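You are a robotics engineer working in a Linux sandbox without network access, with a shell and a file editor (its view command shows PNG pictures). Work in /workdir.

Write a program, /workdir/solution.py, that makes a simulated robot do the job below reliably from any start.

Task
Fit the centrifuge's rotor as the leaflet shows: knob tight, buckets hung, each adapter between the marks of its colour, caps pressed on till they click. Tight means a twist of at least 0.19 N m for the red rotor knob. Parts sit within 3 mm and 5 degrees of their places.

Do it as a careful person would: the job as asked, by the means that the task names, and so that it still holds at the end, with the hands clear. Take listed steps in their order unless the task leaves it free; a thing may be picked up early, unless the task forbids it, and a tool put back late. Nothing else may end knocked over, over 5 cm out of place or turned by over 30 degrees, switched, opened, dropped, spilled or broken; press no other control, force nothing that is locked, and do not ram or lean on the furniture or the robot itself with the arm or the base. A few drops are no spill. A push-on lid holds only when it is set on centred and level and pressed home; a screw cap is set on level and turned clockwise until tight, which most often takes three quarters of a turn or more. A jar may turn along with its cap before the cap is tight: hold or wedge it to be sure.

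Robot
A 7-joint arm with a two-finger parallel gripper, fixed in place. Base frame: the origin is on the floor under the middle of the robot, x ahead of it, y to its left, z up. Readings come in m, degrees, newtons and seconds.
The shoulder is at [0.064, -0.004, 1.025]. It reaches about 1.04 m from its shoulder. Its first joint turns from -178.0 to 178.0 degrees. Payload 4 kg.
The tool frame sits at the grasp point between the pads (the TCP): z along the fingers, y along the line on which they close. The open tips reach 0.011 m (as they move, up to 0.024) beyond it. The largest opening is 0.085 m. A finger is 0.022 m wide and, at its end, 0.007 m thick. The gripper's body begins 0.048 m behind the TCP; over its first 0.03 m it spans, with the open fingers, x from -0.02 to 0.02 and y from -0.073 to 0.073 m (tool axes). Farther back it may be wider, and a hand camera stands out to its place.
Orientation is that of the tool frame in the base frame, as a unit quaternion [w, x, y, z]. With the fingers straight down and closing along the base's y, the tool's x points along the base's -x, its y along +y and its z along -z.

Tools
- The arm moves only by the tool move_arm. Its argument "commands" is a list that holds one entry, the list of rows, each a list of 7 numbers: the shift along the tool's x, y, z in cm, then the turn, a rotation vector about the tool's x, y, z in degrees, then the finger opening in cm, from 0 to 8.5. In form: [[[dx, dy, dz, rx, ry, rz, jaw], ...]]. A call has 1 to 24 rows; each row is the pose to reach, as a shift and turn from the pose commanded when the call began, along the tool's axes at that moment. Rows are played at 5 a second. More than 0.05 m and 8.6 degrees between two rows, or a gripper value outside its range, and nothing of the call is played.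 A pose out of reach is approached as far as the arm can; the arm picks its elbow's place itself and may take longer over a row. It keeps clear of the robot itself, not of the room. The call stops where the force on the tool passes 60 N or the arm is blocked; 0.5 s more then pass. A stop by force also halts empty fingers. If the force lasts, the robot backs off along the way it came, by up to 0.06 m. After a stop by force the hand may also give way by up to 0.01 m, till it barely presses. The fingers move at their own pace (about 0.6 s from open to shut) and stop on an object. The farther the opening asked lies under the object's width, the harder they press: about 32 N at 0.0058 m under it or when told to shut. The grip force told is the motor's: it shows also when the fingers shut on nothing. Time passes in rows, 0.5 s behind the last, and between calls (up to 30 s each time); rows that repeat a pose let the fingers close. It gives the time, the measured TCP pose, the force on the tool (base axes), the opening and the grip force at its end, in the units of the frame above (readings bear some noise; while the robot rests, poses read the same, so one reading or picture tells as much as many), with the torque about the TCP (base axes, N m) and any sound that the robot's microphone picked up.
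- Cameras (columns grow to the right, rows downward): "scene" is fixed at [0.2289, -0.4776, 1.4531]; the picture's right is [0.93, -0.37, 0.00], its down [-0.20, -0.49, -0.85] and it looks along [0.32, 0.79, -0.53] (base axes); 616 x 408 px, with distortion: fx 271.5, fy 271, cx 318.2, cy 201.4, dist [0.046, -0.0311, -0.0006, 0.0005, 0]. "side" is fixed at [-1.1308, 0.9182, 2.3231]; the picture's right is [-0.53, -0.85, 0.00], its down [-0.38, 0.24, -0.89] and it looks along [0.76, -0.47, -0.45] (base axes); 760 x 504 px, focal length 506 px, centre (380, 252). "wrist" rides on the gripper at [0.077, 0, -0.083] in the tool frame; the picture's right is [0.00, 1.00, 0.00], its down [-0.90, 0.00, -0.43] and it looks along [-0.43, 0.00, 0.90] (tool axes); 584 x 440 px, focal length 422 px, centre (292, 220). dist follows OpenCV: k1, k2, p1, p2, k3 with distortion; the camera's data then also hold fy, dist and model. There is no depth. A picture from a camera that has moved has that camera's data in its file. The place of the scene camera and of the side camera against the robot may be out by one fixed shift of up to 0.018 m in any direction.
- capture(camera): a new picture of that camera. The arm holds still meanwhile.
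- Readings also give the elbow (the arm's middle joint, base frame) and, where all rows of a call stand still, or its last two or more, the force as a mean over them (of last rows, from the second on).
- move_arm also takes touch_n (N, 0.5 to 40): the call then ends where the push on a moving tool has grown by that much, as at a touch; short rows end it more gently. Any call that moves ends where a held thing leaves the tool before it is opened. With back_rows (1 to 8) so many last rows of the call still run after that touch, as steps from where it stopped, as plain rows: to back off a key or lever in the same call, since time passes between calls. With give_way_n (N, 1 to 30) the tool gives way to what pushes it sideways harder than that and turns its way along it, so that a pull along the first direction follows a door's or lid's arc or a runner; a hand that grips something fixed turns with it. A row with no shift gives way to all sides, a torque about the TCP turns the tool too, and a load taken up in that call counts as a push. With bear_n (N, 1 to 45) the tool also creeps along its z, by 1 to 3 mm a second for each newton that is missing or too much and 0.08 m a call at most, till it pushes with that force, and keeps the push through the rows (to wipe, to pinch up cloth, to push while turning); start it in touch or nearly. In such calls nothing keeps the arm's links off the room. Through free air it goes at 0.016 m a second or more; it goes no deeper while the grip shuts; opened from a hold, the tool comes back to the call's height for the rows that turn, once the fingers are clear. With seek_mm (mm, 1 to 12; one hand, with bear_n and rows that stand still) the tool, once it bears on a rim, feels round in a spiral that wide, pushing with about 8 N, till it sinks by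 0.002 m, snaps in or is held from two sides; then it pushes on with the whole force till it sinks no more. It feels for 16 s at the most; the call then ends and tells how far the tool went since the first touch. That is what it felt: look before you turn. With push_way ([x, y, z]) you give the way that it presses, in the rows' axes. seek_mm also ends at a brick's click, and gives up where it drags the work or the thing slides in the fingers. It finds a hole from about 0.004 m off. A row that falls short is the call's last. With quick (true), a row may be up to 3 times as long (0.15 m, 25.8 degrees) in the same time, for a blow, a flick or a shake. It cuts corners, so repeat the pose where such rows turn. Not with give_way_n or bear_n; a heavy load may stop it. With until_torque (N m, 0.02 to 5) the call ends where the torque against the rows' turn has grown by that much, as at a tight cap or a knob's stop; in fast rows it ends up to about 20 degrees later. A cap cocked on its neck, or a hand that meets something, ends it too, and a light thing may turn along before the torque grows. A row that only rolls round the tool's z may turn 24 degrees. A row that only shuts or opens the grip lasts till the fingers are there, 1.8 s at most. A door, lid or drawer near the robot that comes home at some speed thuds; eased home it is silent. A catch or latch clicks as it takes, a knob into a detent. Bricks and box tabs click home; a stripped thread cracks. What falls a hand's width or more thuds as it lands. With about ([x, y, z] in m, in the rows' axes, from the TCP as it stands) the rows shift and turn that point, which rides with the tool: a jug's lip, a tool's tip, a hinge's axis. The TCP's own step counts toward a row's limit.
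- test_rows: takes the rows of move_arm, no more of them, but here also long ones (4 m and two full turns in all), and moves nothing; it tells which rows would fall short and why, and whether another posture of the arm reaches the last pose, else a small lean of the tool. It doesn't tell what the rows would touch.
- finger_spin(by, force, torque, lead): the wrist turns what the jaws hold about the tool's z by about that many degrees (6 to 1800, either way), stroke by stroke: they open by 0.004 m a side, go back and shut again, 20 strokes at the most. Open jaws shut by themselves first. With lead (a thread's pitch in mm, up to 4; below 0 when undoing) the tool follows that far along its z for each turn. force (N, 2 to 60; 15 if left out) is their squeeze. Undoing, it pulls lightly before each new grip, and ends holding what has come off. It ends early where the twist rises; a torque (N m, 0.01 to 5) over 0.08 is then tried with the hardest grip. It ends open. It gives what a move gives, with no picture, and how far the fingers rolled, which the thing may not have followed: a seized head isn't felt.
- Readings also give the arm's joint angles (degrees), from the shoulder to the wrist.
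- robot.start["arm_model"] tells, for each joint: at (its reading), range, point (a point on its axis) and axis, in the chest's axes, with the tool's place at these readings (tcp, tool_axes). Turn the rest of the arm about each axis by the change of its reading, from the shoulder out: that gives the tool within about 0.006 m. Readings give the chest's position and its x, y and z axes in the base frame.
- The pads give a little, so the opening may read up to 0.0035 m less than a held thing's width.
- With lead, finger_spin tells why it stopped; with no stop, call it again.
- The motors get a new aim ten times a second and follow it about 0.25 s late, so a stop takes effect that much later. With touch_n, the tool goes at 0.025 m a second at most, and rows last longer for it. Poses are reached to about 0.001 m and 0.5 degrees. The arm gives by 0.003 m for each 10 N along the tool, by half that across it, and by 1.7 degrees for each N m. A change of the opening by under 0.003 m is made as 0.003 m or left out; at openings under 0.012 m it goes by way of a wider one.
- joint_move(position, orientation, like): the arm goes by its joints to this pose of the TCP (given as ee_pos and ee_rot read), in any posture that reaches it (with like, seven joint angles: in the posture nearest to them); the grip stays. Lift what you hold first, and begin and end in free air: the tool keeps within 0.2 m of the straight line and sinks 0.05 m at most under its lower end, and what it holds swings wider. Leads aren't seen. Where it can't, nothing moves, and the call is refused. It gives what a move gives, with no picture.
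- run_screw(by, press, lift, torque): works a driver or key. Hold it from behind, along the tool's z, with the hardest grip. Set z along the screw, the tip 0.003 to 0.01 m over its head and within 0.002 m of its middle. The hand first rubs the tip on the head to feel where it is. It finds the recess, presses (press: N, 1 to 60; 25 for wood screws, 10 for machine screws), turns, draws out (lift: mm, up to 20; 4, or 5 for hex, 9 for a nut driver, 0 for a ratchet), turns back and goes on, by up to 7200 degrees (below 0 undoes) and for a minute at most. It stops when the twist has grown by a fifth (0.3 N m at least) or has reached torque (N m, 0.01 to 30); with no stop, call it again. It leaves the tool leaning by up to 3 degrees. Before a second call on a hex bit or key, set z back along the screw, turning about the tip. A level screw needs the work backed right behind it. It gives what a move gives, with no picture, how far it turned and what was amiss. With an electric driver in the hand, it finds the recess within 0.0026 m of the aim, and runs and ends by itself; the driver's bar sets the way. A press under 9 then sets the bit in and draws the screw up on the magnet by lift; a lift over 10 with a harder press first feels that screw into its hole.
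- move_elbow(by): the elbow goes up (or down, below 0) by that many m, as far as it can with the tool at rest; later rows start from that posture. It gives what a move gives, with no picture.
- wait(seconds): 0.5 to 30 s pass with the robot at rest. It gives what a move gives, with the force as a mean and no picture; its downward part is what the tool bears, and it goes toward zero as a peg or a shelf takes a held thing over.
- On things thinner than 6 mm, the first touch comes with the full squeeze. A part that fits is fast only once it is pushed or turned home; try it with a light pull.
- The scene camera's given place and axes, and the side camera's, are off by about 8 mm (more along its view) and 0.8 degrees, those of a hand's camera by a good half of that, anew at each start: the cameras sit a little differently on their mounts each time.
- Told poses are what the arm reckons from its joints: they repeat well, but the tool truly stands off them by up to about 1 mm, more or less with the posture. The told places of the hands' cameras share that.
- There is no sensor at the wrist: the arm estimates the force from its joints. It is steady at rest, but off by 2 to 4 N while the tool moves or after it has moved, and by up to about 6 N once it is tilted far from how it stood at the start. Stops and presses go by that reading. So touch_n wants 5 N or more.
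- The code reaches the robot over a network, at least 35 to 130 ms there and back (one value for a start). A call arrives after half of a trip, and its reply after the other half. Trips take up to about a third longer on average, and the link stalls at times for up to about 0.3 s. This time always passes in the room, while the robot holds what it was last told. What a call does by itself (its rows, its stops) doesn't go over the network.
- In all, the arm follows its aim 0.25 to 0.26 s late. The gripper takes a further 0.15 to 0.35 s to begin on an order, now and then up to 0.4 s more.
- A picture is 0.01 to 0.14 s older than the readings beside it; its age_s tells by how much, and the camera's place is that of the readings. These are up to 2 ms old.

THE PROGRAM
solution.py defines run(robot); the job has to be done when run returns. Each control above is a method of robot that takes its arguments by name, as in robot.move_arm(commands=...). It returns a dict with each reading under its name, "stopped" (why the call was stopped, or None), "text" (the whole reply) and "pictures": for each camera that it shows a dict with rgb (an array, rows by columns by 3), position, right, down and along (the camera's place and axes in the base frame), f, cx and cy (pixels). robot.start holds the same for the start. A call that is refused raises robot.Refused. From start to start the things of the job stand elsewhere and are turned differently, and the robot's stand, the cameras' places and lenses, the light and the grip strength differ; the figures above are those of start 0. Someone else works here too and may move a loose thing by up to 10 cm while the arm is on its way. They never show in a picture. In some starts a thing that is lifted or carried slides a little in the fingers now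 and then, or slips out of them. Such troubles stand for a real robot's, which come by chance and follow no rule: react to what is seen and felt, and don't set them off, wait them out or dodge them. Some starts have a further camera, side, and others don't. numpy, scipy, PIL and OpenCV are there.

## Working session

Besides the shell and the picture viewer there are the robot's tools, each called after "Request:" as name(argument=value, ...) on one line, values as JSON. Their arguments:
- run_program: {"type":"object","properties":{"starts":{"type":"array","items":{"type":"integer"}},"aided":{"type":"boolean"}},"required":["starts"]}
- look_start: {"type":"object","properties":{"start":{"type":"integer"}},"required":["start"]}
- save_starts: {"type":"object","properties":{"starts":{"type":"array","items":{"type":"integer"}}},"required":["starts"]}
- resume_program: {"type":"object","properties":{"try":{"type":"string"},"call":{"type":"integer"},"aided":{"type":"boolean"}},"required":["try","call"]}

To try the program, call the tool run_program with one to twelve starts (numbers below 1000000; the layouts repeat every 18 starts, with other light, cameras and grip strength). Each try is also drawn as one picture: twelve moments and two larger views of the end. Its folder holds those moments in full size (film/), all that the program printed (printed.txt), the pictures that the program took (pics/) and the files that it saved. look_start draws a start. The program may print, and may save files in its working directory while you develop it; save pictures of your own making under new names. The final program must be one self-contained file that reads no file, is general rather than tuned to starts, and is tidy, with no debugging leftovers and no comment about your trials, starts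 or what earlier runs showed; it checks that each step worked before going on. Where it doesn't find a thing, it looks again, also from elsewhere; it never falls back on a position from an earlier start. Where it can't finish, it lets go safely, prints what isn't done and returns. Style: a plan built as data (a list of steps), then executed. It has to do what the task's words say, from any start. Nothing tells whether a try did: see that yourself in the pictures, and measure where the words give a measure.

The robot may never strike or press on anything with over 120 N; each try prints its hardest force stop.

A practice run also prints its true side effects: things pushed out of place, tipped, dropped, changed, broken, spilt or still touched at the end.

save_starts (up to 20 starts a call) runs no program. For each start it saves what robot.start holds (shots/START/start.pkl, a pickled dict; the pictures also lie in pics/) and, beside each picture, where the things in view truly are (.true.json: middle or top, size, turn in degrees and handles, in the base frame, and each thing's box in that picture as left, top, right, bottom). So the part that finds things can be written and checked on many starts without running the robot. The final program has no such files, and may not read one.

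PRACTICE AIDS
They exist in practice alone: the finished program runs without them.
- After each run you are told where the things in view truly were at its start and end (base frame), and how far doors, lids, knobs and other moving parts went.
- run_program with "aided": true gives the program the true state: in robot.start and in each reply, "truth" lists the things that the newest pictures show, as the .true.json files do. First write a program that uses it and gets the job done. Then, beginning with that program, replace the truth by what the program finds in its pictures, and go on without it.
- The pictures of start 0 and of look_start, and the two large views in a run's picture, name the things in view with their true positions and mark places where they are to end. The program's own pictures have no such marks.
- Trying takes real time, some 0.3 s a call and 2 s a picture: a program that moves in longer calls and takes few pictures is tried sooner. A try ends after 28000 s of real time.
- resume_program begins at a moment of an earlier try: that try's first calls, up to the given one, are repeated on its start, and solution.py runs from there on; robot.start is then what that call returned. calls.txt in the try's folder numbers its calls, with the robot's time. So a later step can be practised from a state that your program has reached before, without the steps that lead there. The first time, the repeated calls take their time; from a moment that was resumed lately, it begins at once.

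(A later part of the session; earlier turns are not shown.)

```bash
cd /workdir && cat src/70_planner.py
```

```text
# ---------------------------------------------------------------- choosing grasps and routes

LINK_RADIUS = 0.048
PAD_DEPTH = 0.008           # from the finger tips back to where the pads meet a part's axis
RELEASE = 0.008             # how much the fingers open to let go
CARRY_HEIGHT = HOUSING_TOP + 0.022
HANDY_REACH = 0.56
LONGEST_SWING = 140
LEANS = range(-40, 41, 10)
ALL_LEANS = (-2, 2, *range(-180, 180, 5))


@dataclass
class Grasp:
    part: Part
    tool: np.ndarray        # the tool's pose as it grips
    top: np.ndarray         # the pose from which it comes, and to which it lifts
    opening: float          # the opening on the way down
    merit: float

    def lifted(self, height):
        return between(self.tool, self.top, height / (self.top - self.tool)[2, 3])

    def way(self):
        return [between(self.tool, self.top, share) for share in np.linspace(0, 1, 13)]


@dataclass
class Goal:
    pose: np.ndarray        # where the part is to end
    way_in: float           # how far above that it starts to engage
    slack: float = 0.0      # how far above that it may be let go
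    merit: float = 0.0
    seat: int = None


def can_grip(up):
    """For the vertical in the tool's axes: do the fingers point down and close level, with the camera off the ground?"""
    return (up[..., 2] < -0.45) & (abs(up[..., 1]) < 0.1) & (up[..., 0] > -0.66)


def grip_width(kind):
    return 2 * (FLANGE_RADIUS if kind == "bucket" else SHAPES[kind].radius)


def grip_on(kind, yaw, lean):
    """The tool's pose in a part's frame when it grips across the part, leaning about the closing line."""
    shape, slant = SHAPES[kind], np.radians(lean)
    height = shape.tips_at + 0.011 * abs(np.sin(slant)) + PAD_DEPTH * abs(np.cos(slant))
    if abs(lean) > 90 and kind != "bucket":
        height = shape.height - height
    return (turn("z", yaw) @ shift(z=height) @ turn("y", lean + 180)
            @ shift(z=PAD_DEPTH - tip_reach(grip_width(kind))))


class Planner:
    def __init__(self, kinematics, scene):
        self.kinematics, self.scene = kinematics, scene
        self.refused = []

    def room(self, tools, points, ignore=None):
        """For each tool pose, the least room around points that ride with the tool."""
        tools = np.asarray(tools)
        return self.scene.gap(points @ tools[:, :3, :3].transpose(0, 2, 1) + tools[:, None, :3, 3], ignore).min(axis=1)

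    def reaches(self, tool):
        if any(distance(tool, other) < 0.03 and angle(tool, other) < 15 for other in self.refused):
            return False
        joints = self.kinematics.posture(tool)
        return joints is not None and self.scene.gap(self.kinematics.links(joints)).min() > LINK_RADIUS + ROOMY

    def twist(self, tool):
        """How far the hand is rolled from having its camera on the side away from the robot."""
        return abs(wrapped(heading(tool[:3, 1]) + 90 - self.kinematics.bearing(tool[:3, 3])))

    def merit(self, tool, room):
        return 1000 * min(room, ROOMY) - 0.12 * (180 - tilt(tool)) - (self.twist(tool) / 70) ** 2

    def hover(self, pose):
        """How far above this pose a part is carried."""
        return self.scene.bench + CARRY_HEIGHT - pose[2, 3]

    def approaches(self, part, tools, openings):
        """Those of the tool poses at a part to which the hand can come from above the housing, best first."""
        tools = [tool for tool in tools if self.kinematics.stretch(tool) < FULL_STRETCH]
        choices = [(self.merit(tool, room) - 4 * rank, tool, opening)
                   for rank, opening in enumerate(openings) if tools
                   for tool, room in zip(tools, self.room(tools, hand_skin(opening), part)) if room > TIGHT]
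        rise = max(0.04, self.scene.bench + CARRY_HEIGHT - part.skin[:, 2].min())
        for merit, tool, opening in sorted(choices, key=lambda choice: -choice[0]):
            for away in (UP, tool[:3, 2] / tool[2, 2]) if self.reaches(tool) else ():
                grasp = Grasp(part, tool, self.kinematics.eased(shift(*rise * away) @ tool), opening, merit)
                way = grasp.way()
                rooms = self.room(way, hand_skin(opening), part)
                if rooms.min() > min(rooms[0], ROOMY) - 0.001 and self.reaches(way[6]) and self.reaches(way[-1]):
                    yield grasp

    def grasps(self, part, goals, leans):
        """The grasps that can reach a part, lift it freely and hold it as one of the goals asks, best first."""
        ups = np.array([goal.pose[2, :3] for goal in goals])
        grips = [grip_on(part.kind, yaw, lean) for yaw in range(0, 360, 10) for lean in leans]
        tools = [part.pose @ grip for grip in grips
                 if can_grip((part.pose @ grip)[2, :3]) and can_grip(ups @ grip[:3, :3]).any()]
        openings = [grip_width(part.kind) + spare for spare in (0.016, 0.008)]
        for grasp in self.approaches(part, tools, openings):
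            if (part.gap(carry(grasp.tool, hand_skin(grasp.opening))).min() > 0.001
                    and self.room(grasp.way()[2:], within(grasp.tool, part.skin), part).min() > -0.001):
                yield grasp

    def best_goal(self, kind, in_hand, goals, ignore=None, least=TIGHT):
        """Of the places that would do for a held part, the handiest one that has room, or None."""
        to_tool, hand = inv(in_hand), hand_skin(grip_width(kind) + RELEASE)
        choices = [(goal, raised(goal.pose, goal.slack) @ to_tool) for goal in goals]
        choices = [(goal, tool) for goal, tool in choices if can_grip(tool[2, :3])]
        if not choices:
            return None
        rooms = self.room([tool for _, tool in choices], hand, ignore)
        merits = [self.merit(tool, room) + goal.merit for (goal, tool), room in zip(choices, rooms)]
        for index in np.argsort(merits)[::-1]:
            goal, tool = choices[index]
            way = [raised(tool, height) for height in np.linspace(0, self.hover(goal.pose), 5)]
            if (rooms[index] > least and self.reaches(way[0]) and self.reaches(way[-1])
                    and self.room(way, hand, ignore).min() > least):
                return goal
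        return None

    def bench_places(self, part, stance):
        """Poses in which a part can be put on a roomy spot of the bench near it, and be taken from its top again."""
        spots, rest = np.array(self.scene.clear_spots), resting(part.kind, stance)
        rooms = np.min([self.scene.gap(spots + height * UP, part) for height in (0.02, 0.2)], axis=0)
        merits = (200 * np.minimum(rooms, 0.1) - 12 * norm(spots - part.middle, axis=1)
                  - 50 * abs(within(self.scene.centrifuge, spots)[:, 0]))
        needed = 0.01 + norm(Part(part.kind, rest).skin[:, :2], axis=1).max()
        goals, hand = [], hand_skin(grip_width(part.kind) + 2 * RELEASE)
        for rank, spot in enumerate(peaks(np.where(rooms > needed, merits, np.nan), spots, -100, 0.04, 4)):
            for yaw in range(0, 360, 20):
                pose = pose_of(spot) @ turn("z", yaw) @ rest
                if stance != "lying":
                    goals.append(Goal(pose, 0.005, merit=-rank))
                    continue
                next_tool = pose @ grip_on(part.kind, 180, 55)
                handy = self.reaches(next_tool) and self.room([next_tool], hand, part)[0] > 2 * TIGHT
                if handy or tilt(part.pose) > 135:
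                    goals += [Goal(pose @ turn("z", roll), 0.005, merit=10 * handy - rank) for roll in range(0, 360, 10)]
        return goals

    def regrip(self, part):
        """The best grasp for standing a part on a roomy spot, or else for laying it down there handily; or None."""
        for stance in ("upright", "lying") if tilt(part.pose) > 20 else ("upright",):
            if (goals := self.bench_places(part, stance)) and (grasp := self.transfer(part, goals, ALL_LEANS)):
                return grasp
        return None

    def transfer(self, part, goals, leans=LEANS):
        """The best grasp that can take a part to one of the goals, or None."""
        tried = []
        for grasp in self.grasps(part, goals, leans):
            if any(grasp.tool is tool for tool in tried):
                continue
            if self.best_goal(part.kind, inv(grasp.tool) @ part.pose, goals, part):
                return grasp
            tried.append(grasp.tool)
            if len(tried) > 30:
                break
        return None

    def inward(self, grasp):
        """The height and the shift by which a gripped part comes in from the bench's edge before it is lifted."""
        ahead = self.scene.centrifuge[:3, 0]
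        short = min(0.14, self.scene.edgewards(grasp.part))
        points = np.vstack([hand_skin(grip_width(grasp.part.kind)), within(grasp.tool, grasp.part.skin)])
        for length, height, swerve in product(np.arange(short, 0.035, -0.03), (0.012, 0.04), (0, 20, -20, 40, -40)):
            slide = shift(*length * turn("z", swerve)[:3, :3] @ ahead)
            corners = [grasp.lifted(height), slide @ grasp.lifted(height), slide @ grasp.top]
            way = [between(a, b, share) for a, b in zip(corners, corners[1:]) for share in np.linspace(0, 1, 10)]
            if self.room(way, points, grasp.part).min() > 0.005 and all(map(self.reaches, corners)):
                return height, slide
        return 0.006, np.eye(4)

    def drag(self, part):
        """How the shut fingers can come down on a low part, and the motion that draws it into the open; or None."""
        top, tools = np.r_[part.middle[:2], part.skin[:, 2].max()], []
        for side, lean, yaw in product(range(0, 360, 10), (0, 15, 30, 40, 50), range(0, 360, 15)):
            axes = (turn("z", side) @ turn("y", 180 + lean) @ turn("z", yaw))[:3, :3]
            corner = np.r_[-np.sign(axes[2, :2].round(3)) * (0.011, 0.007), tip_reach(0)]
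            tools.append(pose_of(top - axes @ corner, axes))
        touches, pulls = list(islice(self.approaches(part, tools, [0.0]), 30)), circle(0.05, 0, 24)[0]
        openness = self.room([shift(*pull) for pull in pulls], np.linspace(top, top + 0.4 * UP, 20), part)
        openness -= 0.25 * abs(norm((top + pulls - self.kinematics.shoulder)[:, :2], axis=1) - HANDY_REACH)
        pulls = [pull for pull in pulls[np.argsort(-openness)]
                 if self.room([shift(*share * pull + 0.003 * UP) for share in (0.3, 0.6, 1)], part.skin, part).min() > 0]
        for pull, touch, swivel in product(pulls[:6], touches, (0, 12, -12)):
            slide = shift(*top + pull) @ turn("z", swivel) @ shift(*-top)
            drawn = [between(touch.tool, slide @ touch.tool, 0.5)] + [slide @ tool for tool in touch.way()]
            if (self.kinematics.stretch(drawn[1]) < EASY_STRETCH and all(map(self.reaches, drawn[1::6]))
                    and self.room(drawn, hand_skin(0.0), part).min() > 2 * TIGHT):
                return touch, slide
        return None

    def route(self, start, end, points):
        """Postures by which the arm gets from one posture to another with room for the points, or None."""
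        def room(joints):
            tool = self.kinematics.forward(joints)[0]
            return min(self.room([tool], points)[0], self.scene.gap(self.kinematics.links(joints)).min() - LINK_RADIUS)

        def free(a, b):
            return all(room(joints) > needed
                       for joints in np.linspace(a, b, int(abs((b - a) * [3, 3, 3, 3, 2, 2, 1]).max() / 4) + 3))

        def detours(joints):
            folded = np.r_[joints[0], 5, 0, 85, 0, 90, joints[6]]
            stops = [joints + share * (folded - joints) + swing * np.eye(7)[0]
                     for share, swing in product((0, 0.15, 0.3, 0.6, 1), (0, 8, -8))]
            return [stop for stop in stops if free(joints, stop)]

        needed = min(ROOMY, room(start), room(end)) - 0.002
        ways = [[start, end]]
        if not free(start, end):
            ways = [[start, *stops, end] for stops in product(detours(start), detours(end))]
        for way in sorted(ways, key=lambda way: norm(np.diff(way, axis=0), axis=1).sum()):
            if len(way) == 2 or free(way[1], way[2]):
                return [joints for a, b in zip(way, way[1:])
                        for joints in np.linspace(a, b, int(np.ceil(abs(b - a).max() / LONGEST_SWING)) + 1)[1:]] or [end]
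        return None
```

```bash
cd /workdir && cat src/80_job.py src/90_plan.py
```

```text
# ---------------------------------------------------------------- the work

# Where the camera hovers to see the bench, in the centrifuge's frame.
LOOKOUTS = ((0, 0.3), (0, -0.3), (0.12, 0.28), (0.1, -0.26), (-0.15, 0.25), (-0.15, -0.25),
            (-0.04, 0.45), (-0.06, -0.42))
LEAST_TORQUE, SPIN_TORQUE, FIRM_TORQUE, THREAD_PITCH = 0.19, 0.3, 0.55, 1.25
HARDEST_PRESS = 54
PRESS_SLANT = 0.12          # under load the arm gives outwards by this share of what it gives upwards
TOLERANCE = 0.003


def looking_at(target, yaw, span, slant=0):
    """The tool pose from which the camera looks down at a point, its picture's top towards `yaw`."""
    camera = pose_of(target) @ turn("z", yaw - 90) @ turn("x", 180 - slant) @ shift(z=-span)
    return camera @ inv(CAMERA_ON_TOOL)


class Job:
    def __init__(self, robot, kinds):
        self.robot, self.arm, self.kinematics = robot, Arm(robot), Kinematics(robot.start)
        self.kinds, self.mount = kinds, np.eye(4)
        self.scene = self.planner = None
        self.held = None            # the part in the fingers, with its pose in the tool frame
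        self.way_out = None         # where the tool can go back to in a straight line
        self.clicked = set()
        self.in_doubt = False       # whether the bench has to be looked over again

    # ---- moving and looking

    def look(self):
        picture = self.robot.capture(camera="wrist")["pictures"]["wrist"]
        return View(picture, self.arm.opening, self.mount)

    def travel(self, tool):
        """Go through free air to a pose, around whatever is known to be in the way."""
        joints, self.way_out = self.kinematics.posture(tool), None
        if joints is None:
            raise NoWay("a pose is out of reach")
        stops = [joints]
        if self.planner:
            points = hand_skin(round(self.arm.opening, 3))
            if self.arm.holding:
                points = np.vstack([points, self.held.skin])
            stops = self.planner.route(self.arm.joints, joints, points)
        if not (stops and all(self.arm.swing(self.kinematics.forward(stop)[0], stop) for stop in stops[:-1])
                and self.arm.swing(tool, joints)):
            if self.planner:
                self.planner.refused.append(tool)
            raise NoWay("there is no free way to a pose")
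        self.way_out = tool

    def look_from(self, tools):
        """Pictures from those of the poses that the arm gets to."""
        for tool in tools:
            if self.planner.reaches(tool) and self.planner.room([tool], hand_skin(FULL_OPENING))[0] > ROOMY:
                with suppress(NoWay):
                    self.travel(tool)
                    self.arm.open(FULL_OPENING)
                    yield self.look()

    def above(self, ahead, left, span, yaw=0, slant=0):
        """The tool pose for looking at a point of the bench that is given in the centrifuge's frame."""
        centrifuge = self.scene.centrifuge
        return looking_at(carry(centrifuge, (ahead, left, 0)), heading(centrifuge[:3, 0]) + yaw, span, slant)

    def locate(self):
        """Find the centrifuge and, from several views of it, how the camera truly sits on the hand."""
        self.arm.open(FULL_OPENING)
        for bearing in (30, 0, 60, -30, -60):
            with suppress(NoWay):
                self.travel(looking_at(self.kinematics.shoulder + 0.5 * turn("z", bearing)[:3, 0], bearing, 1.32))
            first = self.look()
            centrifuge = find_centrifuge([first])
            if centrifuge is not None:
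                break
        else:
            raise Setback("the centrifuge was not found")
        self.scene = Scene(centrifuge, self.kinds)
        self.planner = Planner(self.kinematics, self.scene)
        views = list(self.look_from([
            self.above(*LOOKOUTS[1], 0.5), self.above(-0.01, 0, 0.42, -80), self.above(0, 0.06, 0.33, -90, 25),
            self.above(-0.01, 0, 0.42), self.above(0, -0.06, 0.33, 90, 25), self.above(-0.01, 0, 0.42, 80),
            self.above(*LOOKOUTS[0], 0.5)]))
        mount, centrifuge = fit_mount([first] + views, spindle_outline, centrifuge)
        if len(views) < 5 or agreement(views[1:-1], spindle_outline, centrifuge) < 0.55:
            self.scene = self.planner = None
            raise Setback("the views of the spindle do not agree")
        self.mount, self.scene.centrifuge, self.scene.bench = mount, centrifuge, centrifuge[2, 3]
        return True

    def survey(self):
        """Find the leaflet, which the arm has to keep off, and the parts."""
        scene = self.scene
        tools = [self.above(0.22, 0.35, 0.58, yaw, slant) for yaw in (20, 40, 60) for slant in (-20, -30)]
        for view in islice(self.look_from(tools), 1):
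            scene.leaflet = find_leaflet(view, scene.centrifuge)
        self.look_around(closely=False)
        for part in scene.loose:
            part.sure = tilt(part.pose) < 20
        places = [part.pose[:3, 3] for part in scene.loose if part.sure]
        scene.clear_spots = [(a + b) / 2 for a, b in combinations_with_replacement(places, 2)]
        self.in_doubt = len(places) < len(scene.loose)
        return bool(places)

    def look_around(self, closely=True):
        """Look over the bench, the near side first, from more and more places until every part is accounted for."""
        scene = self.scene
        side = np.sign(within(scene.centrifuge, self.arm.aim[:3, 3])[1])
        spots = sorted(LOOKOUTS, key=lambda spot: LOOKOUTS.index(spot) - 3 * (spot[1] * side > 0))
        for view in self.look_from(self.above(*spot, 0.5) for spot in spots):
            scene.notice(view)
            for part in [part for part in scene.loose if closely and not part.sure]:
                self.examine(part)
            if not scene.missing():
                return
        scene.phantoms.clear()

    def examine(self, part):
        """Settle from two sides whether a part is truly there, and how it lies."""
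        scene, kind, bearing = self.scene, part.kind, self.kinematics.bearing(part.middle)
        along = heading(part.pose[:3, 2] + 0.01 * part.pose[:3, 0])
        spot = pose_of(np.r_[part.middle[:2], part.skin[:, 2].min()]) @ turn("z", along)
        poses = [spot @ turn("z", yaw) @ resting(kind, stance)
                 for yaw, stance in ((0, "upright"), (0, "inverted"), (0, "lying"), (180, "lying"))]
        end_on = bearing + wrapped(along - bearing, 180)
        yaws = [end_on, end_on + 180, end_on + 40, end_on - 40, bearing, bearing + 70, bearing - 70]
        tools = [looking_at(part.middle, yaw, span, slant)
                 for span in (0.3, 0.42) for slant in (38, 20, -20, 0, -35) for yaw in yaws]
        tools = (tool for tool in tools
                 if in_sight(part.skin, (tool @ CAMERA_ON_TOOL)[:3, 3], lambda at: scene.gap(at, part)).mean() > 0.7)
        views = [scene.sight(view, part) for view in islice(self.look_from(tools), 2)]
        part.sure = True
        if views:
            fits = [settle(views, kind, settle(views, kind, pose)[0]) for pose in poses]
            LOG("   examine", kind, [(round(f[1], 2), round(evidence(views, outline_of(kind), f[0]))) for f in fits])
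            part.pose, share = max(fits, key=lambda fit: evidence(views, outline_of(kind), fit[0]))
            if share < LEAST_AGREEMENT[kind] - 0.2:
                scene.loose.remove(part)
                scene.phantoms.append(part.middle)

    def look_at_held(self):
        """Measure how the held part sits in the fingers; gives its pose in the base frame."""
        view, kind = self.scene.sight(self.look()), self.held.kind
        pads = view.tool @ shift(z=tip_reach(self.arm.opening) - PAD_DEPTH)
        expected = inv(pads) @ view.tool @ self.held.pose
        spread = leeway((4, 1, 4), (1, 4, 4 * (kind == "rotor")))
        best, best_share = None, 0
        for lean, slide in product((0, -10, 10, -22, 22, -35, 35, -50, 50), (0, 0.006, -0.004, 0.012)):
            guess = pads @ shift(z=slide) @ turn("y", lean) @ expected
            pose, share = fit_pose([view], outline_of(kind), guess, spread, pads, (12, 8, 5, 3, 2, 1.5))
            if share > best_share + 0.02:
                best, best_share = pose, share
            if best_share > 0.8 - 0.004 * abs(lean):
                break
        LOG("   share", round(best_share, 2))
        if best_share < LEAST_AGREEMENT[kind] - 0.1:
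            raise Setback(f"the {kind} does not show properly in the fingers")
        self.held.pose = inv(view.tool) @ best
        return best

    def inspect(self):
        """Measure the fitted parts from two places; gives those in view that are not where they belong."""
        fitted, amiss = self.scene.fitted, {}
        tools = [self.above(0, 0, span) @ shift(y=side) for span in (0.34, 0.38, 0.42) for side in (0.045, -0.045)]
        views = list(islice(self.look_from(tools), 2))
        if not views:
            raise NoWay("the camera cannot get over the rotor")
        for (kind, seat), part in fitted.items():
            if kind != "cap" and ("cap", seat) in fitted:
                continue
            sights, outline = [self.scene.sight(view, part) for view in views], outline_of(kind)
            spread = leeway(8, (0, 0, 3 * (kind == "rotor")))
            guesses = [raised(part.pose, rise) for rise in (0, 0.008, -0.008)]
            pose, share = max((fit_pose(sights, outline, guess, spread) for guess in guesses),
                              key=lambda fit: fit[1] - 15 * distance(fit[0], part.pose))
            rise = pose[2, 3] - part.pose[2, 3]
            LOG("   inspect", (kind, seat), round(share, 2), vec(inv(self.scene.centrifuge) @ pose))
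            if share > 0.35 and abs(rise) < TOLERANCE and distance(pose, part.pose) < 2 * TOLERANCE:
                part.pose = raised(pose, -rise)
            else:
                amiss[kind, seat] = Part(kind, pose, sure=share > LEAST_AGREEMENT[kind])
        return amiss

    # ---- taking and putting

    def come_down(self, grasp):
        """Bring the fingers down to a part, watching that it and its neighbours stay where they were."""
        arm, part = self.arm, grasp.part
        offset = grasp.tool[:3, 3] - part.middle

        def watch():
            self.scene.notice(self.look())
            grasp.tool = pose_of(part.middle + offset, grasp.tool[:3, :3])
            if part not in self.scene.loose or self.planner.room([grasp.tool], hand_skin(grasp.opening), part)[0] < 0:
                raise Setback(f"things have moved around the {part.kind}")

        self.travel(grasp.top)
        arm.open(grasp.opening)
        watch()
        arm.line(grasp.lifted(0.04))
        watch()
        if not arm.feel(grasp.tool):
            raise Setback(f"the fingers met something on the way to the {part.kind}")
        watch()
        if distance(arm.aim, grasp.tool) > 0.002:
            arm.feel(grasp.tool)

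    def take(self, grasp):
        """Grip a part and lift it."""
        arm, part = self.arm, grasp.part
        self.come_down(grasp)
        arm.shut()
        if abs(arm.opening + 0.001 - grip_width(part.kind)) > 0.004:
            arm.open(grasp.opening)
            raise Setback(f"the fingers did not close on the {part.kind}")
        self.scene.loose.remove(part)
        self.held, arm.holding = Part(part.kind, inv(grasp.tool) @ part.pose), True
        height, slide = self.planner.inward(grasp)
        for corner in (grasp.lifted(height), slide @ grasp.lifted(height), slide @ grasp.top):
            if not arm.line(corner):
                raise Setback(f"the {part.kind} does not come away freely")
        self.look_at_held()

    def put(self, goal):
        """Carry the held part over a place, lower it by feel, and let go once a picture shows it down."""
        arm, held = self.arm, self.held
        self.travel(raised(goal.pose, self.planner.hover(goal.pose)) @ inv(held.pose))
        entry, arm.heard = raised(goal.pose, goal.way_in + 0.005), ""
        self.look_at_held()
        for _ in range(5):
            if not self.planner.best_goal(held.kind, held.pose, [goal], least=0):
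                raise Setback(f"the {held.kind} has shifted in the fingers")
            arm.line(entry @ inv(held.pose), 0.08)
            if norm((self.look_at_held() - entry)[:2, 3]) > 0.001:
                arm.line(entry @ inv(held.pose))
            arm.feel(raised(goal.pose, -0.006) @ inv(held.pose), 0.009 + goal.slack)
            if -TOLERANCE < self.look_at_held()[2, 3] - goal.pose[2, 3] < goal.slack + TOLERANCE or "snap" in arm.heard:
                break
            arm.line(raised(arm.aim, 0.004))
        else:
            raise Setback(f"the {held.kind} does not go down into its place")
        self.let_go()

    def let_go(self):
        self.arm.open(grip_width(self.held.kind) + RELEASE)
        self.arm.line(raised(self.arm.aim, 0.045))
        self.way_out = None

    def put_aside(self):
        """Put the held part on a roomy spot of the bench, upright if the grip allows it."""
        part = Part(self.held.kind, self.arm.aim @ self.held.pose)
        for stance in ("upright", "lying", "inverted"):
            goal = self.planner.best_goal(part.kind, self.held.pose, self.planner.bench_places(part, stance))
            if goal:
                self.put(goal)
                self.scene.loose.append(Part(part.kind, goal.pose))
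                return
        raise Setback(f"there is no room to put the {part.kind} down")

    def lay_down(self):
        """Lower the held part onto the bench by feel alone."""
        part = Part(self.held.kind, self.arm.aim @ self.held.pose)
        spot = self.planner.bench_places(part, "upright")[0].pose[:3, 3]
        tool = pose_of(spot) @ turn("z", self.kinematics.bearing(spot)) @ turn("x", 180)
        self.travel(raised(tool, 0.16))
        self.arm.feel(raised(tool, tip_reach(0)))
        self.let_go()

    def drag(self, touch, slide):
        """Draw a part along the bench under the shut fingers."""
        arm = self.arm
        self.come_down(touch)
        arm.feel(raised(touch.tool, -0.006))
        pressing = raised(arm.aim, -0.002)
        arm.line(pressing, 0.02)
        self.way_out, self.in_doubt = slide @ touch.top, True
        arm.line(slide @ pressing, 0.03)
        arm.line(raised(arm.aim, 0.01), 0.03)
        touch.part.pose = slide @ touch.part.pose

    def swing_lid(self, degrees):
        """Take the lid by its handle and ease it to this angle."""
        arm, scene = self.arm, self.scene

        def on_handle(lid):
            bar = pose_of(carry(scene.centrifuge @ lid_pose(lid), HANDLE_BAR), scene.centrifuge[:3, :3])
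            return bar @ turn("y", np.interp(lid, (LID_LOW, LID_OPEN), (160, 120))) @ turn("z", 90) @ shift(z=-0.01)

        self.travel(on_handle(scene.lid) @ shift(z=-0.06))
        arm.open(0.025)
        if not arm.feel(on_handle(scene.lid)):
            raise Setback("the fingers did not get round the lid's handle")
        arm.shut()
        for lid in np.linspace(scene.lid, degrees, 6)[1:]:
            if arm.opening < 0.006 or not arm.follow([on_handle(a) for a in np.linspace(scene.lid, lid + 1, 12)]):
                break
            scene.lid = lid
        arm.open(0.025)
        self.way_out = arm.aim @ shift(z=-0.06)
        arm.line(self.way_out)
        if scene.lid != degrees:
            raise Setback("the lid did not follow the hand")

    def free_up(self, parts):
        """Bring one of these parts, none of which can go straight to its place, into a handier pose."""
        scene, planner = self.scene, self.planner
        for part in parts:
            if grasp := planner.regrip(part):
                self.take(grasp)
                return self.put_aside()
        for part in parts:
            if np.ptp(part.skin[:, 2]) < 0.06 and (drag := planner.drag(part)):
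                return self.drag(*drag)
        for part in parts:
            scene.lid = LID_LOW
            grasp = planner.regrip(part)
            scene.lid = LID_OPEN
            if grasp:
                self.swing_lid(LID_LOW)
                self.take(grasp)
                return self.put_aside()
        for part, other in product(parts, scene.loose):
            if other not in parts and other.gap(part.middle) < 0.08 and (grasp := planner.regrip(other)):
                self.take(grasp)
                return self.put_aside()
        raise Setback("the part cannot be got at" if parts else "the part was not found")

    # ---- the steps

    def places_for(self, kind):
        """The free places in the centrifuge for a part of this kind, in every turn that leaves it alike."""
        centrifuge, fitted = self.scene.centrifuge, self.scene.fitted
        if kind == "rotor":
            goals = [Goal(centrifuge @ shift(z=SHOULDER) @ turn("z", 90), STUD_TOP - SHOULDER)]
        elif kind == "knob":
            goals = [Goal(centrifuge @ shift(z=STUD_TOP - 0.004), 0.004)]
        else:
            goals = []
            for seat, colour in enumerate(SEAT_COLOURS):
                notches = fitted["rotor", None].pose @ turn("z", 90 * seat) @ shift(NOTCH_RADIUS)
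                near_lid = 100 * within(centrifuge, notches[:3, 3])[0]
                if (kind, seat) in fitted:
                    continue
                if kind == "bucket":
                    foot = NOTCH_FLOOR + PIN_RADIUS - PIN_HEIGHT
                    goals.append(Goal(raised(notches, foot), ARM_TOP - foot, 0.001, near_lid, seat))
                    continue
                mouth = pose_of(carry(fitted["bucket", seat].pose, UP * SHAPES["bucket"].height))
                if kind == "cap":
                    goals.append(Goal(raised(mouth, -0.005), 0.019, 0.0, near_lid, seat))
                elif SHAPES[kind].colour == colour:
                    goals.append(Goal(raised(mouth, -0.072), 0.072, 0.002, near_lid, seat))
        yaws = range(0, 360, 180 if kind in ("rotor", "bucket") else 20)
        return [replace(goal, pose=goal.pose @ turn("z", yaw)) for goal in goals for yaw in yaws]

    def fit(self, kind):
        """Put one part of this kind in its place; false if one first had to be made handier."""
        scene, goals = self.scene, self.places_for(kind)
        parts = [part for part in scene.loose if part.kind == kind]
        grasps = [self.planner.transfer(part, goals) for part in parts if tilt(part.pose) < 20]
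        if not any(grasps):
            self.free_up(parts)
            return False
        self.take(max(filter(None, grasps), key=lambda grasp: grasp.merit - 40 * scene.edgewards(grasp.part)))
        goal = self.planner.best_goal(kind, self.held.pose, goals)
        if goal is None:
            raise Setback(f"the {kind} has shifted in the fingers")
        self.put(goal)
        key, snapped = (kind, goal.seat), "snap" in self.arm.heard
        scene.fitted[key] = Part(kind, goal.pose)
        if stray := self.inspect().get(key):
            del scene.fitted[key]
            scene.loose += [stray] * stray.sure
            raise Setback(f"the {kind} does not sit in its place")
        scene.wanted[kind] -= 1
        if kind == "cap" and snapped:
            self.clicked.add(goal.seat)
        return True

    def tighten(self):
        """Screw the knob down, then wring it with the hardest grip and feel how hard it resists."""
        arm, knob, centrifuge = self.arm, self.scene.fitted["knob", None], self.scene.centrifuge
        tool = raised(centrifuge, knob.pose[2, 3] - self.scene.bench) @ grip_on("knob", 180, 0)
        self.travel(raised(tool, 0.04))
        arm.open(grip_width("knob") + 0.016)
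        arm.feel(tool)
        for _ in range(9):
            if arm.spin(360, SPIN_TORQUE, THREAD_PITCH):
                break
        idle, twists = arm.twist, []
        arm.shut()
        while len(twists) < 3 or (len(twists) < 16 and twists[-1] - idle < FIRM_TORQUE):
            arm.follow([arm.aim @ turn("z", 2)] * 3)
            twists.append(arm.twist)
        arm.open(grip_width("knob") + 0.016)
        torque = np.mean(sorted(twists)[-3:]) - (idle + arm.twist) / 2
        LOG("   twist", idle, twists, arm.twist, torque)
        arm.line(raised(arm.aim, 0.05))
        knob.pose = centrifuge @ shift(z=SHOULDER + SHAPES["rotor"].height)
        if self.inspect() or torque < LEAST_TORQUE + 0.08:
            raise Setback("the knob is not tight")
        print(f"The knob resists with about {torque:.2f} N m.")
        return True

    def press(self, seat):
        """Press a cap down with the shut fingers until it clicks."""
        if seat in self.clicked:
            return True
        arm, fitted = self.arm, self.scene.fitted
        top = carry(fitted["cap", seat].pose, UP * SHAPES["cap"].height)
        notches = fitted["rotor", None].pose @ turn("z", 90 * seat) @ shift(NOTCH_RADIUS)
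        spot = raised(notches, top[2] - notches[2, 3] + tip_reach(0))
        tools = [spot @ turn("z", yaw) @ turn("x", 180) for yaw in range(0, 360, 15)]
        rooms = self.planner.room([raised(tool, 0.004) for tool in tools], hand_skin(0.0))
        tool = max(zip(tools, rooms), key=lambda choice: self.planner.merit(*choice))[0]
        arm.shut()
        self.travel(raised(tool, 0.02))
        arm.heard, idle = "", arm.force
        arm.line(tool, 0.03)
        outward = turn("z", self.kinematics.bearing(top))[:3, 0]
        for depth in np.arange(0.005, 0.045, 0.002):
            steady = arm.line(shift(*(-UP - PRESS_SLANT * outward) * depth) @ tool, 0.01)
            if "snap" in arm.heard or not steady or (arm.force - idle)[2] > HARDEST_PRESS:
                break
        LOG("   press", seat, round(depth, 3), (arm.force - idle).round(1), vec(inv(tool) @ arm.pose))
        arm.line(tool, 0.03)
        arm.line(self.way_out)
        if "snap" not in arm.heard:
            self.inspect()
            raise Setback("the cap did not click")
        return True

    def check(self):
        """See that everything still sits in its place."""
        if amiss := self.inspect():
            raise Setback("out of place: " + ", ".join(kind for kind, _ in amiss))
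        return True

    def regroup(self):
        """Get the hand clear and empty, the lid open and, if in doubt, a fresh view of the bench."""
        if self.way_out is not None and distance(self.arm.aim, self.way_out) > 0.001:
            self.arm.line(self.way_out)
        if self.arm.holding:
            with suppress(Setback):
                self.put_aside()
        if self.arm.holding:
            self.lay_down()
        if self.scene and self.scene.lid != LID_OPEN:
            self.swing_lid(LID_OPEN)
        if self.scene and self.in_doubt and +self.scene.wanted:
            self.look_around()
        self.in_doubt = False


# ---------------------------------------------------------------- the plan

@dataclass(frozen=True)
class Step:
    title: str
    action: callable        # a method of Job; it gives true once the step is seen to be done
    arguments: tuple = ()


PLAN = [
    Step("find the centrifuge", Job.locate),
    Step("find the parts", Job.survey),
    Step("set the rotor on the spindle", Job.fit, ("rotor",)),
    Step("set the knob on the stud", Job.fit, ("knob",)),
    Step("tighten the knob", Job.tighten),
    *[Step(f"hang bucket {number}", Job.fit, ("bucket",)) for number in (1, 2, 3, 4)],
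    *[Step(f"put {colour} adapter {number} between the {colour} marks", Job.fit, (f"{colour} adapter",))
      for colour in ("blue", "yellow") for number in (1, 2)],
    *[Step(f"set cap {number} on", Job.fit, ("cap",)) for number in (1, 2, 3, 4)],
    *[Step(f"press cap {seat + 1} till it clicks", Job.press, (seat,)) for seat in range(4)],
    Step("check that every part sits in its place", Job.check),
]
ATTEMPTS = 12


def carry_out(job, step):
    for _ in range(ATTEMPTS):
        try:
            job.regroup()
            LOG("STEP", step.title)
            if step.action(job, *step.arguments):
                return True
        except (Setback, job.robot.Refused) as trouble:
            print(f"{step.title}: {trouble}")
            job.in_doubt = True
    return False


def run(robot):
    job = Job(robot, [step.arguments[0] for step in PLAN if step.action is Job.fit])
    left = list(PLAN)
    while left and carry_out(job, left[0]):
        left.pop(0)
    job.in_doubt = False
    with suppress(Setback, robot.Refused):
        job.regroup()
    print("Not done: " + "; ".join(step.title for step in left) if left else "The rotor is fitted.")
```

```bash
cd /workdir && cat dev/trace.py dev/monkey.py dev/lib.py dev/show.py dev/sum.sh dev/lg.sh dev/l2.sh dev/ed.py dev/dry.py
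```

```text
# ---- development tracing (not part of the final program)
import pickle as _pk, builtins as _bi, time as _time, traceback as _tb
np.set_printoptions(precision=4, suppress=True, linewidth=200)
_log = open("log.txt", "w")
def LOG(*a):
    _bi.print(*a, file=_log); _log.flush()
def print(*a):
    LOG("PRINT", *a); _bi.print(*a)
def vec(T): return np.r_[T[:3,3]*1000,np.degrees(Rotation.from_matrix(T[:3,:3]).as_rotvec())].round(1)
class _Spy:
    def __init__(s, r): s._r = r; s.start = r.start; s.Refused = r.Refused; s.n = 0; s.last = r.start
    def __getattr__(s, name):
        def call(**kw):
            s.n += 1
            try: r = getattr(s._r, name)(**kw)
            except s.Refused as e: LOG(s.n, 'REFUSED', name, e, kw if name != 'move_arm' else ''); raise
            if name == "capture":
                d = dict(r["pictures"][kw["camera"]]); d["w"] = s.last["grip_width"]; d["truth"] = r.get("truth")
                d["rgb"] = cv2.imencode(".png", np.ascontiguousarray(d["rgb"]))[1]; d.update(_state())
                _pk.dump(d, open("%04d.pkl" % s.n, "wb")); LOG(s.n, "capture", [f.name for f in _tb.extract_stack()[-5:-2]])
            else:
                s.last = r
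                LOG(s.n, name, {k: v for k, v in kw.items() if k not in ("commands", "position", "orientation", "like")} or "", "t", r["t"], r["ee_pos"], "F", r["force"], "M", r["moment"][2], "w", r["grip_width"], "q", [round(x) for x in r["joint angles"]], r.get("heard") or "", (r["stopped"] or "")[:60])
            return r
        return call
_job = [None]
def _state():
    j = _job[0]; sc = j.scene; P = lambda p: p and (p.kind, p.pose, bool(p.sure))
    return dict(mount=j.mount, aim=j.arm.aim, holding=j.arm.holding, jaw=j.arm.jaw, q=j.arm.joints, held=P(j.held), clicked=set(j.clicked), step=_step[0],
                scene=sc and dict(centrifuge=sc.centrifuge, wanted=dict(sc.wanted), loose=[P(p) for p in sc.loose], fitted={k: P(p) for k, p in sc.fitted.items()}, clear_spots=sc.clear_spots, lid=sc.lid, leaflet=sc.leaflet, phantoms=list(sc.phantoms)))
_init = Job.__init__
def _init2(self, robot, kinds): _init(self, robot, kinds); _job[0] = self
Job.__init__ = _init2
_step = [None]; _LOG = LOG
def LOG(*a):
    if a[0] == "STEP": _step[0] = a[1]
    _LOG(*a)
def _wrap(cls, name, after):
    f = getattr(cls, name)
    def g(self, *a, **k):
        r = f(self, *a, **k); after(self, r, *a); return r
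    g.__name__ = name
    setattr(cls, name, g)
_wrap(Job, "look_at_held", lambda j, r, *a: LOG("   held", j.held.kind, "in cf", vec(inv(j.scene.centrifuge) @ r), "in hand", (j.held.middle * 1000).round(1), np.degrees(j.held.pose[:2, 2]).round(1)))
_wrap(Scene, "notice", lambda s, r, *a: LOG("   loose", " ".join("%s(%d,%d%s)" % (p.kind[:3], *(within(s.centrifuge, p.middle)[:2] * 1000), "" if tilt(p.pose) < 3 else " t%d" % tilt(p.pose)) for p in s.loose), "missing", dict(s.missing())))
_wrap(Planner, "transfer", lambda p, g, part, *a: LOG("   grasp", part.kind, (within(p.scene.centrifuge, part.middle) * 1000).round(), g and "merit %.1f lean %.0f twist %.0f open %.3f away %s" % (g.merit, 180 - tilt(g.tool), p.twist(g.tool), g.opening, (g.top - g.tool)[:3, 3].round(2))))
_run = run
def run(robot):
    t = _time.process_time(); spy = _Spy(robot)
    try: _run(spy)
    except Exception: LOG(_tb.format_exc()); raise
    finally: _bi.print("calls", spy.n, "cpu", round(_time.process_time() - t))


# ---- development only: lets parts fall, to practise picking them up again
_take = Job.take; _dropped = set(); _rng = [None]
def _take2(self, grasp):
    _take(self, grasp)
    r = _rng[0] = _rng[0] or np.random.default_rng(int(abs(self.mount[0, 3]) * 1e9))
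    if _step[0] in _dropped: return
    _dropped.add(_step[0])
    if r.random() > (0.8 if self.held.kind == "knob" else 0.4): return
    arm = self.arm; lean = r.uniform(10, 30) if self.held.kind == "rotor" else r.uniform(35, 75)
    pts = np.vstack([hand_skin(0.085), self.held.skin])
    for _ in range(60):
        pivot = pose_of(arm.aim[:3, 3]) @ turn("z", r.uniform(0, 360))
        goal = raised(pivot @ turn("y", lean) @ inv(pivot) @ arm.aim, -r.uniform(0.0, 0.08))
        way = [between(arm.aim, goal, s) for s in np.linspace(0, 1, 8)]
        if self.planner.room(way, pts).min() > 0.01 and all(map(self.planner.reaches, way)): break
    else: return
    self.way_out = arm.aim; arm.line(goal); arm.open(0.085); arm.wait(1.0)
    raise Setback("DROP")
Job.take = _take2
_print = print
def print(*a):
    LOG("PRINT", *a)
    if "Not done" in a[0] or "fitted." in a[0]: _bi.print(a[0][:60])
import glob,sys
sys.path.insert(0,'/workdir/dev')
from util import *
SRC='def LOG(*a): pass\ndef vec(a): pass\n'+''.join(open(f).read() for f in sorted(glob.glob('/workdir/src/*.py')))
open('/tmp/sol_mod.py','w').write(SRC)
sys.path.insert(0,'/tmp'); sys.dont_write_bytecode=True
import sol_mod
from sol_mod import *
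np.set_printoptions(precision=4,suppress=True,linewidth=170)
def V(f,mount=np.eye(4)):
    d=L(f); v=View(d,d['w'],mount); v.d=d; v.name=f.split('/')[-1]; return v
def draw(v,items,scale=1):
    im=cv2.resize(v.d['rgb'],None,fx=scale,fy=scale,interpolation=cv2.INTER_CUBIC)
    for outline,pose in items:
        for e in outline(v,pose):
            P=carry(pose,e.points)
            for u,ok in zip(v.project(P),v.shows(P)):
                cv2.circle(im,tuple(int(x) for x in np.clip(np.round(((u+.5)*scale-.5)*16),-1e6,1e6)),12,(255,0,255) if ok else (255,128,0),-1,cv2.LINE_AA,4)
    return im
def vec(T): return np.r_[T[:3,3]*1000,np.degrees(Rotation.from_matrix(T[:3,:3]).as_rotvec())].round(2)
KIND={'rotor':'rotor','rotor bucket':'bucket','green bucket cap':'cap','blue tube adapter':'blue adapter','yellow tube adapter':'yellow adapter','red rotor knob':'knob'}
def W(f):
    """view + scene from a traced run"""
    d=L(f); d['rgb']=cv2.imdecode(d['rgb'],1); v=View(d,d['w'],d['mount']); v.d=d; v.name=f.split('/')[-1][:-4]
    s=d['scene']; v.scene=None
    if s:
        sc=v.scene=Scene(s['centrifuge'],Counter(s['wanted']).elements()); sc.loose=[Part(*p) for p in s['loose']]; sc.fitted={k:Part(*p) for k,p in s['fitted'].items()}; [setattr(sc,k,x) for k,x in s.items() if k not in('centrifuge','wanted','loose','fitted')]
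    return v
import sys; sys.path.insert(0,'/workdir/dev')
from lib import *
ims=[];lab=[];run=None
for a in sys.argv[1:]:
    if '_' in a: run=a; continue
    v=W(f'/workdir/runs/{run}/{int(a):04d}.pkl'); ims.append(gam(v.d['rgb'],.8)); lab.append(run+' '+a)
sheet(ims,'/workdir/v/a.png',min(3,len(ims)),1.0,lab)
#!/bin/bash
# sum.sh RUNPREFIX : setbacks with call numbers
for d in /workdir/runs/$1*; do echo "== ${d##*/}"; awk '/^[0-9]+ /{n=$1} /leaflet|PRINT|  examine|REFUSED|Error/{print n, $0}' $d/log.txt | grep -v "rotor is fitted\|resists" | sed 's/np.float64//g' | cut -c1-${2:-150}; done
#!/bin/bash
# lg.sh RUN from to : compact log between call numbers
awk -v a=$2 -v b=$3 '/^[0-9]+ /{n=$1} n>=a && n<=b' /workdir/runs/$1/log.txt | sed -e 's/ q \[[^]]*\]//' -e "s/{'touch_n': 7}/touch/" -e 's/: the force on the tool.*//' -e 's/ t [0-9.]* / /' -e 's/  */ /g' -e "s/capture .*/cap/" | cut -c1-${4:-170}
#!/bin/bash
# l2.sh RUN from to kindprefix : compact log, only one kind of loose part
/workdir/dev/lg.sh $1 $2 $3 900 | python3 -c "
import sys,re
k='$4'; out=''
for l in sys.stdin:
    l=l.rstrip().replace('np.float64','')
    if l.startswith(' loose'): out+=' loose '+' '.join(re.findall(k+r'\([^)]*\)',l))+l[l.index(' missing')+8:].replace(' {}','')
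    elif l.startswith(' share') or l.startswith(' held'): out+=l
    elif 'inspect' in l: pass
    elif re.match(r'\d+ (move_arm|joint_move)',l) and not re.search('stopped|thud|left',l): out+=' w'+l.split(' w ')[1].strip()[2:5]
    else: out+='\n'+l[:150]
print(out)"
import glob
def _find(old):
    fs=[f for f in sorted(glob.glob('/workdir/src/*.py')) if old in open(f).read()]
    assert len(fs)==1 and open(fs[0]).read().count(old)==1,(fs,old)
    return fs[0],open(fs[0]).read()
def rep(old,new):
    f,s=_find(old); open(f,'w').write(s.replace(old,new))
def span(a,b,new):
    f,s=_find(a); i=s.index(a); j=s.index(b,i+1) if b else len(s); open(f,'w').write(s[:i]+new+s[j:])
"""dry planning of whole job on true layouts"""
import sys; sys.path.insert(0,'/workdir/dev')
from lay import *
import time
def mk(s):
    K,sc,lf=layout(s); sc.leaflet=lf
    j=Job.__new__(Job); j.scene=sc; j.kinematics=K; j.planner=Planner(K,sc)
    pl=[p.pose[:3,3] for p in sc.loose]; sc.clear_spots=[(a+b)/2 for a,b in combinations_with_replacement(pl,2)]
    return j
def dry(j,kinds=None):
    sc,P=j.scene,j.planner; out=[]
    for kind in kinds or [st.arguments[0] for st in PLAN if st.action is Job.fit]:
        for att in range(6):
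            goals=j.places_for(kind); parts=[p for p in sc.loose if p.kind==kind]
            gs=[g for g in [P.transfer(p,goals) for p in parts if tilt(p.pose)<20] if g]
            if gs:
                g=max(gs,key=lambda g:g.merit+40*min(0,within(sc.centrifuge,g.part.middle)[0])); c=P.inward(g); sc.loose.remove(g.part)
                goal=P.best_goal(kind,inv(g.tool)@g.part.pose,goals); sc.fitted[kind,goal.seat]=Part(kind,goal.pose)
                x=within(sc.centrifuge,g.part.middle)[0]; x2=x+c[1][:3,3]@sc.centrifuge[:3,0]
                out.append('%s%.0f/%.0f'%(kind[:2],g.merit,180-tilt(g.tool))+('[%.0f>%.0f]'%(x*100,x2*100) if x<-.06 else '')); break
            state={}
            def take(g): state['g']=g; sc.loose.remove(g.part)
            def aside():
                g=state['g']
                for st in('upright','lying','inverted'):
                    goal=P.best_goal(g.part.kind,inv(g.tool)@g.part.pose,P.bench_places(g.part,st))
                    if goal: break
                sc.loose.append(Part(g.part.kind,goal.pose)); out.append('REGRIP(%s %.0f/%.0f %s)'%(g.part.kind[:2],g.merit,180-tilt(g.tool),st)); sc.lid=LID_OPEN
            def drag(t,pull): t.part.pose=pull@t.part.pose; pull=pull[:3,3]; out.append('DRAG(%.0f/%.0f %s)'%(t.merit,180-tilt(t.tool),(pull@sc.centrifuge[:3,:2]*100).round()))
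            def lid(a): sc.lid=a; out.append('LID')
            j.take,j.put_aside,j.drag,j.swing_lid=take,aside,drag,lid
            try: j.free_up(parts)
            except Setback: out.append('FAIL '+kind); return out
        else: out.append('LOOP '+kind); return out
    return out
if __name__=='__main__':
  for s in map(int,sys.argv[1:]):
    t=time.time(); j=mk(s)
    lk=[j.planner.reaches(j.above(0.2, 0.35, span, 0, slant)) for span in (0.58, 0.52) for slant in (-20, -28, -36)]
    print(s,''.join('x' if a else '.' for a in lk),' '.join(dry(j)),round(time.time()-t),flush=True)
def at(run,n):
    v=W(f'/workdir/runs/{run}/{n:04d}.pkl'); j=mk(int(run.split('start')[1])%18); j.scene=v.scene; j.planner=Planner(j.kinematics,v.scene)
    j.held=v.d['held'] and Part(*v.d['held']); return v,j,j.planner
```

```bash
cd /workdir && dev/sum.sh 021_start32 170 | head -70; ls runs/021_start32 | head -5; cat dev/util.py
```

```text
== 021_start32
20    leaflet 9.29393
41 PRINT set the rotor on the spindle: DROP
48    examine rotor [((0.97), 203), ((0.12), -182), ((0.07), -208), ((0.07), -207)]
49 49 REFUSED joint_move it found no way there; nothing moved {'position': [0.015035938815527478, 0.40817346730664034, 0.937559576010811], 'orientation': [0.1003986894461
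54 54 REFUSED joint_move it found no way there; nothing moved {'position': [-0.011853623322335971, 0.3514698015447218, 0.937559576010811], 'orientation': [0.1087416947340
56    examine bucket [((-0.08), -143), ((-0.11), -57), ((0.02), -39), ((-0.04), -82)]
153 PRINT hang bucket 1: DROP
160    examine bucket [((-0.06), -145), ((0.2), -30), ((0.42), 18), ((0.48), 24)]
164    examine cap [((0.97), 111), ((0.72), 59), ((0.21), -58), ((0.21), -56)]
205 PRINT hang bucket 2: DROP
213    examine bucket [((0.13), -124), ((0.26), -24), ((0.51), 21), ((0.29), -14)]
266 PRINT hang bucket 3: DROP
273    examine bucket [((0.15), -121), ((0.32), -20), ((0.61), 31), ((0.5), 23)]
277    examine cap [((0.92), 85), ((0.66), 42), ((0.17), -67), ((0.17), -65)]
295 PRINT hang bucket 3: things have moved around the bucket
302    examine bucket [((-0.06), -136), ((0.21), -32), ((0.48), 21), ((0.49), 21)]
309    examine bucket [((-0.08), -139), ((0.1), -54), ((-0.01), -81), ((0.01), -39)]
327 PRINT hang bucket 3: things have moved around the bucket
338    examine bucket [((-0.07), -137), ((-0.08), -52), ((0.05), -38), ((0.0), -79)]
345    examine bucket [((0.13), -116), ((0.14), -18), ((0.69), 49), ((0.57), 37)]
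349    examine bucket [((0.16), -121), ((0.11), -26), ((0.6), 28), ((0.6), 34)]
367 ValueError: cannot reshape array of size 0 into shape (0,2)
0002.pkl
0004.pkl
0007.pkl
0009.pkl
0011.pkl
import pickle,glob,numpy as np,cv2
from PIL import Image
def L(f): return pickle.load(open(f,'rb'))
def sheet(ims,out,cols=3,scale=1.0,labels=None):
    ims=[cv2.resize(np.ascontiguousarray(i),None,fx=scale,fy=scale,interpolation=cv2.INTER_CUBIC if scale>=1 else cv2.INTER_AREA) for i in ims]
    h=max(i.shape[0] for i in ims); w=max(i.shape[1] for i in ims)
    rows=(len(ims)+cols-1)//cols
    W=np.zeros((rows*h,cols*w,3),np.uint8)
    for k,i in enumerate(ims):
        if i.ndim==2: i=np.dstack([i]*3)
        i=i.copy()
        if labels: cv2.putText(i,str(labels[k]),(4,14),0,0.5,(255,255,0),1)
        W[(k//cols)*h:(k//cols)*h+i.shape[0],(k%cols)*w:(k%cols)*w+i.shape[1]]=i
    Image.fromarray(W).save(out)
def gam(i,g=0.6): return (255*(i/255.)**g).astype(np.uint8)
```

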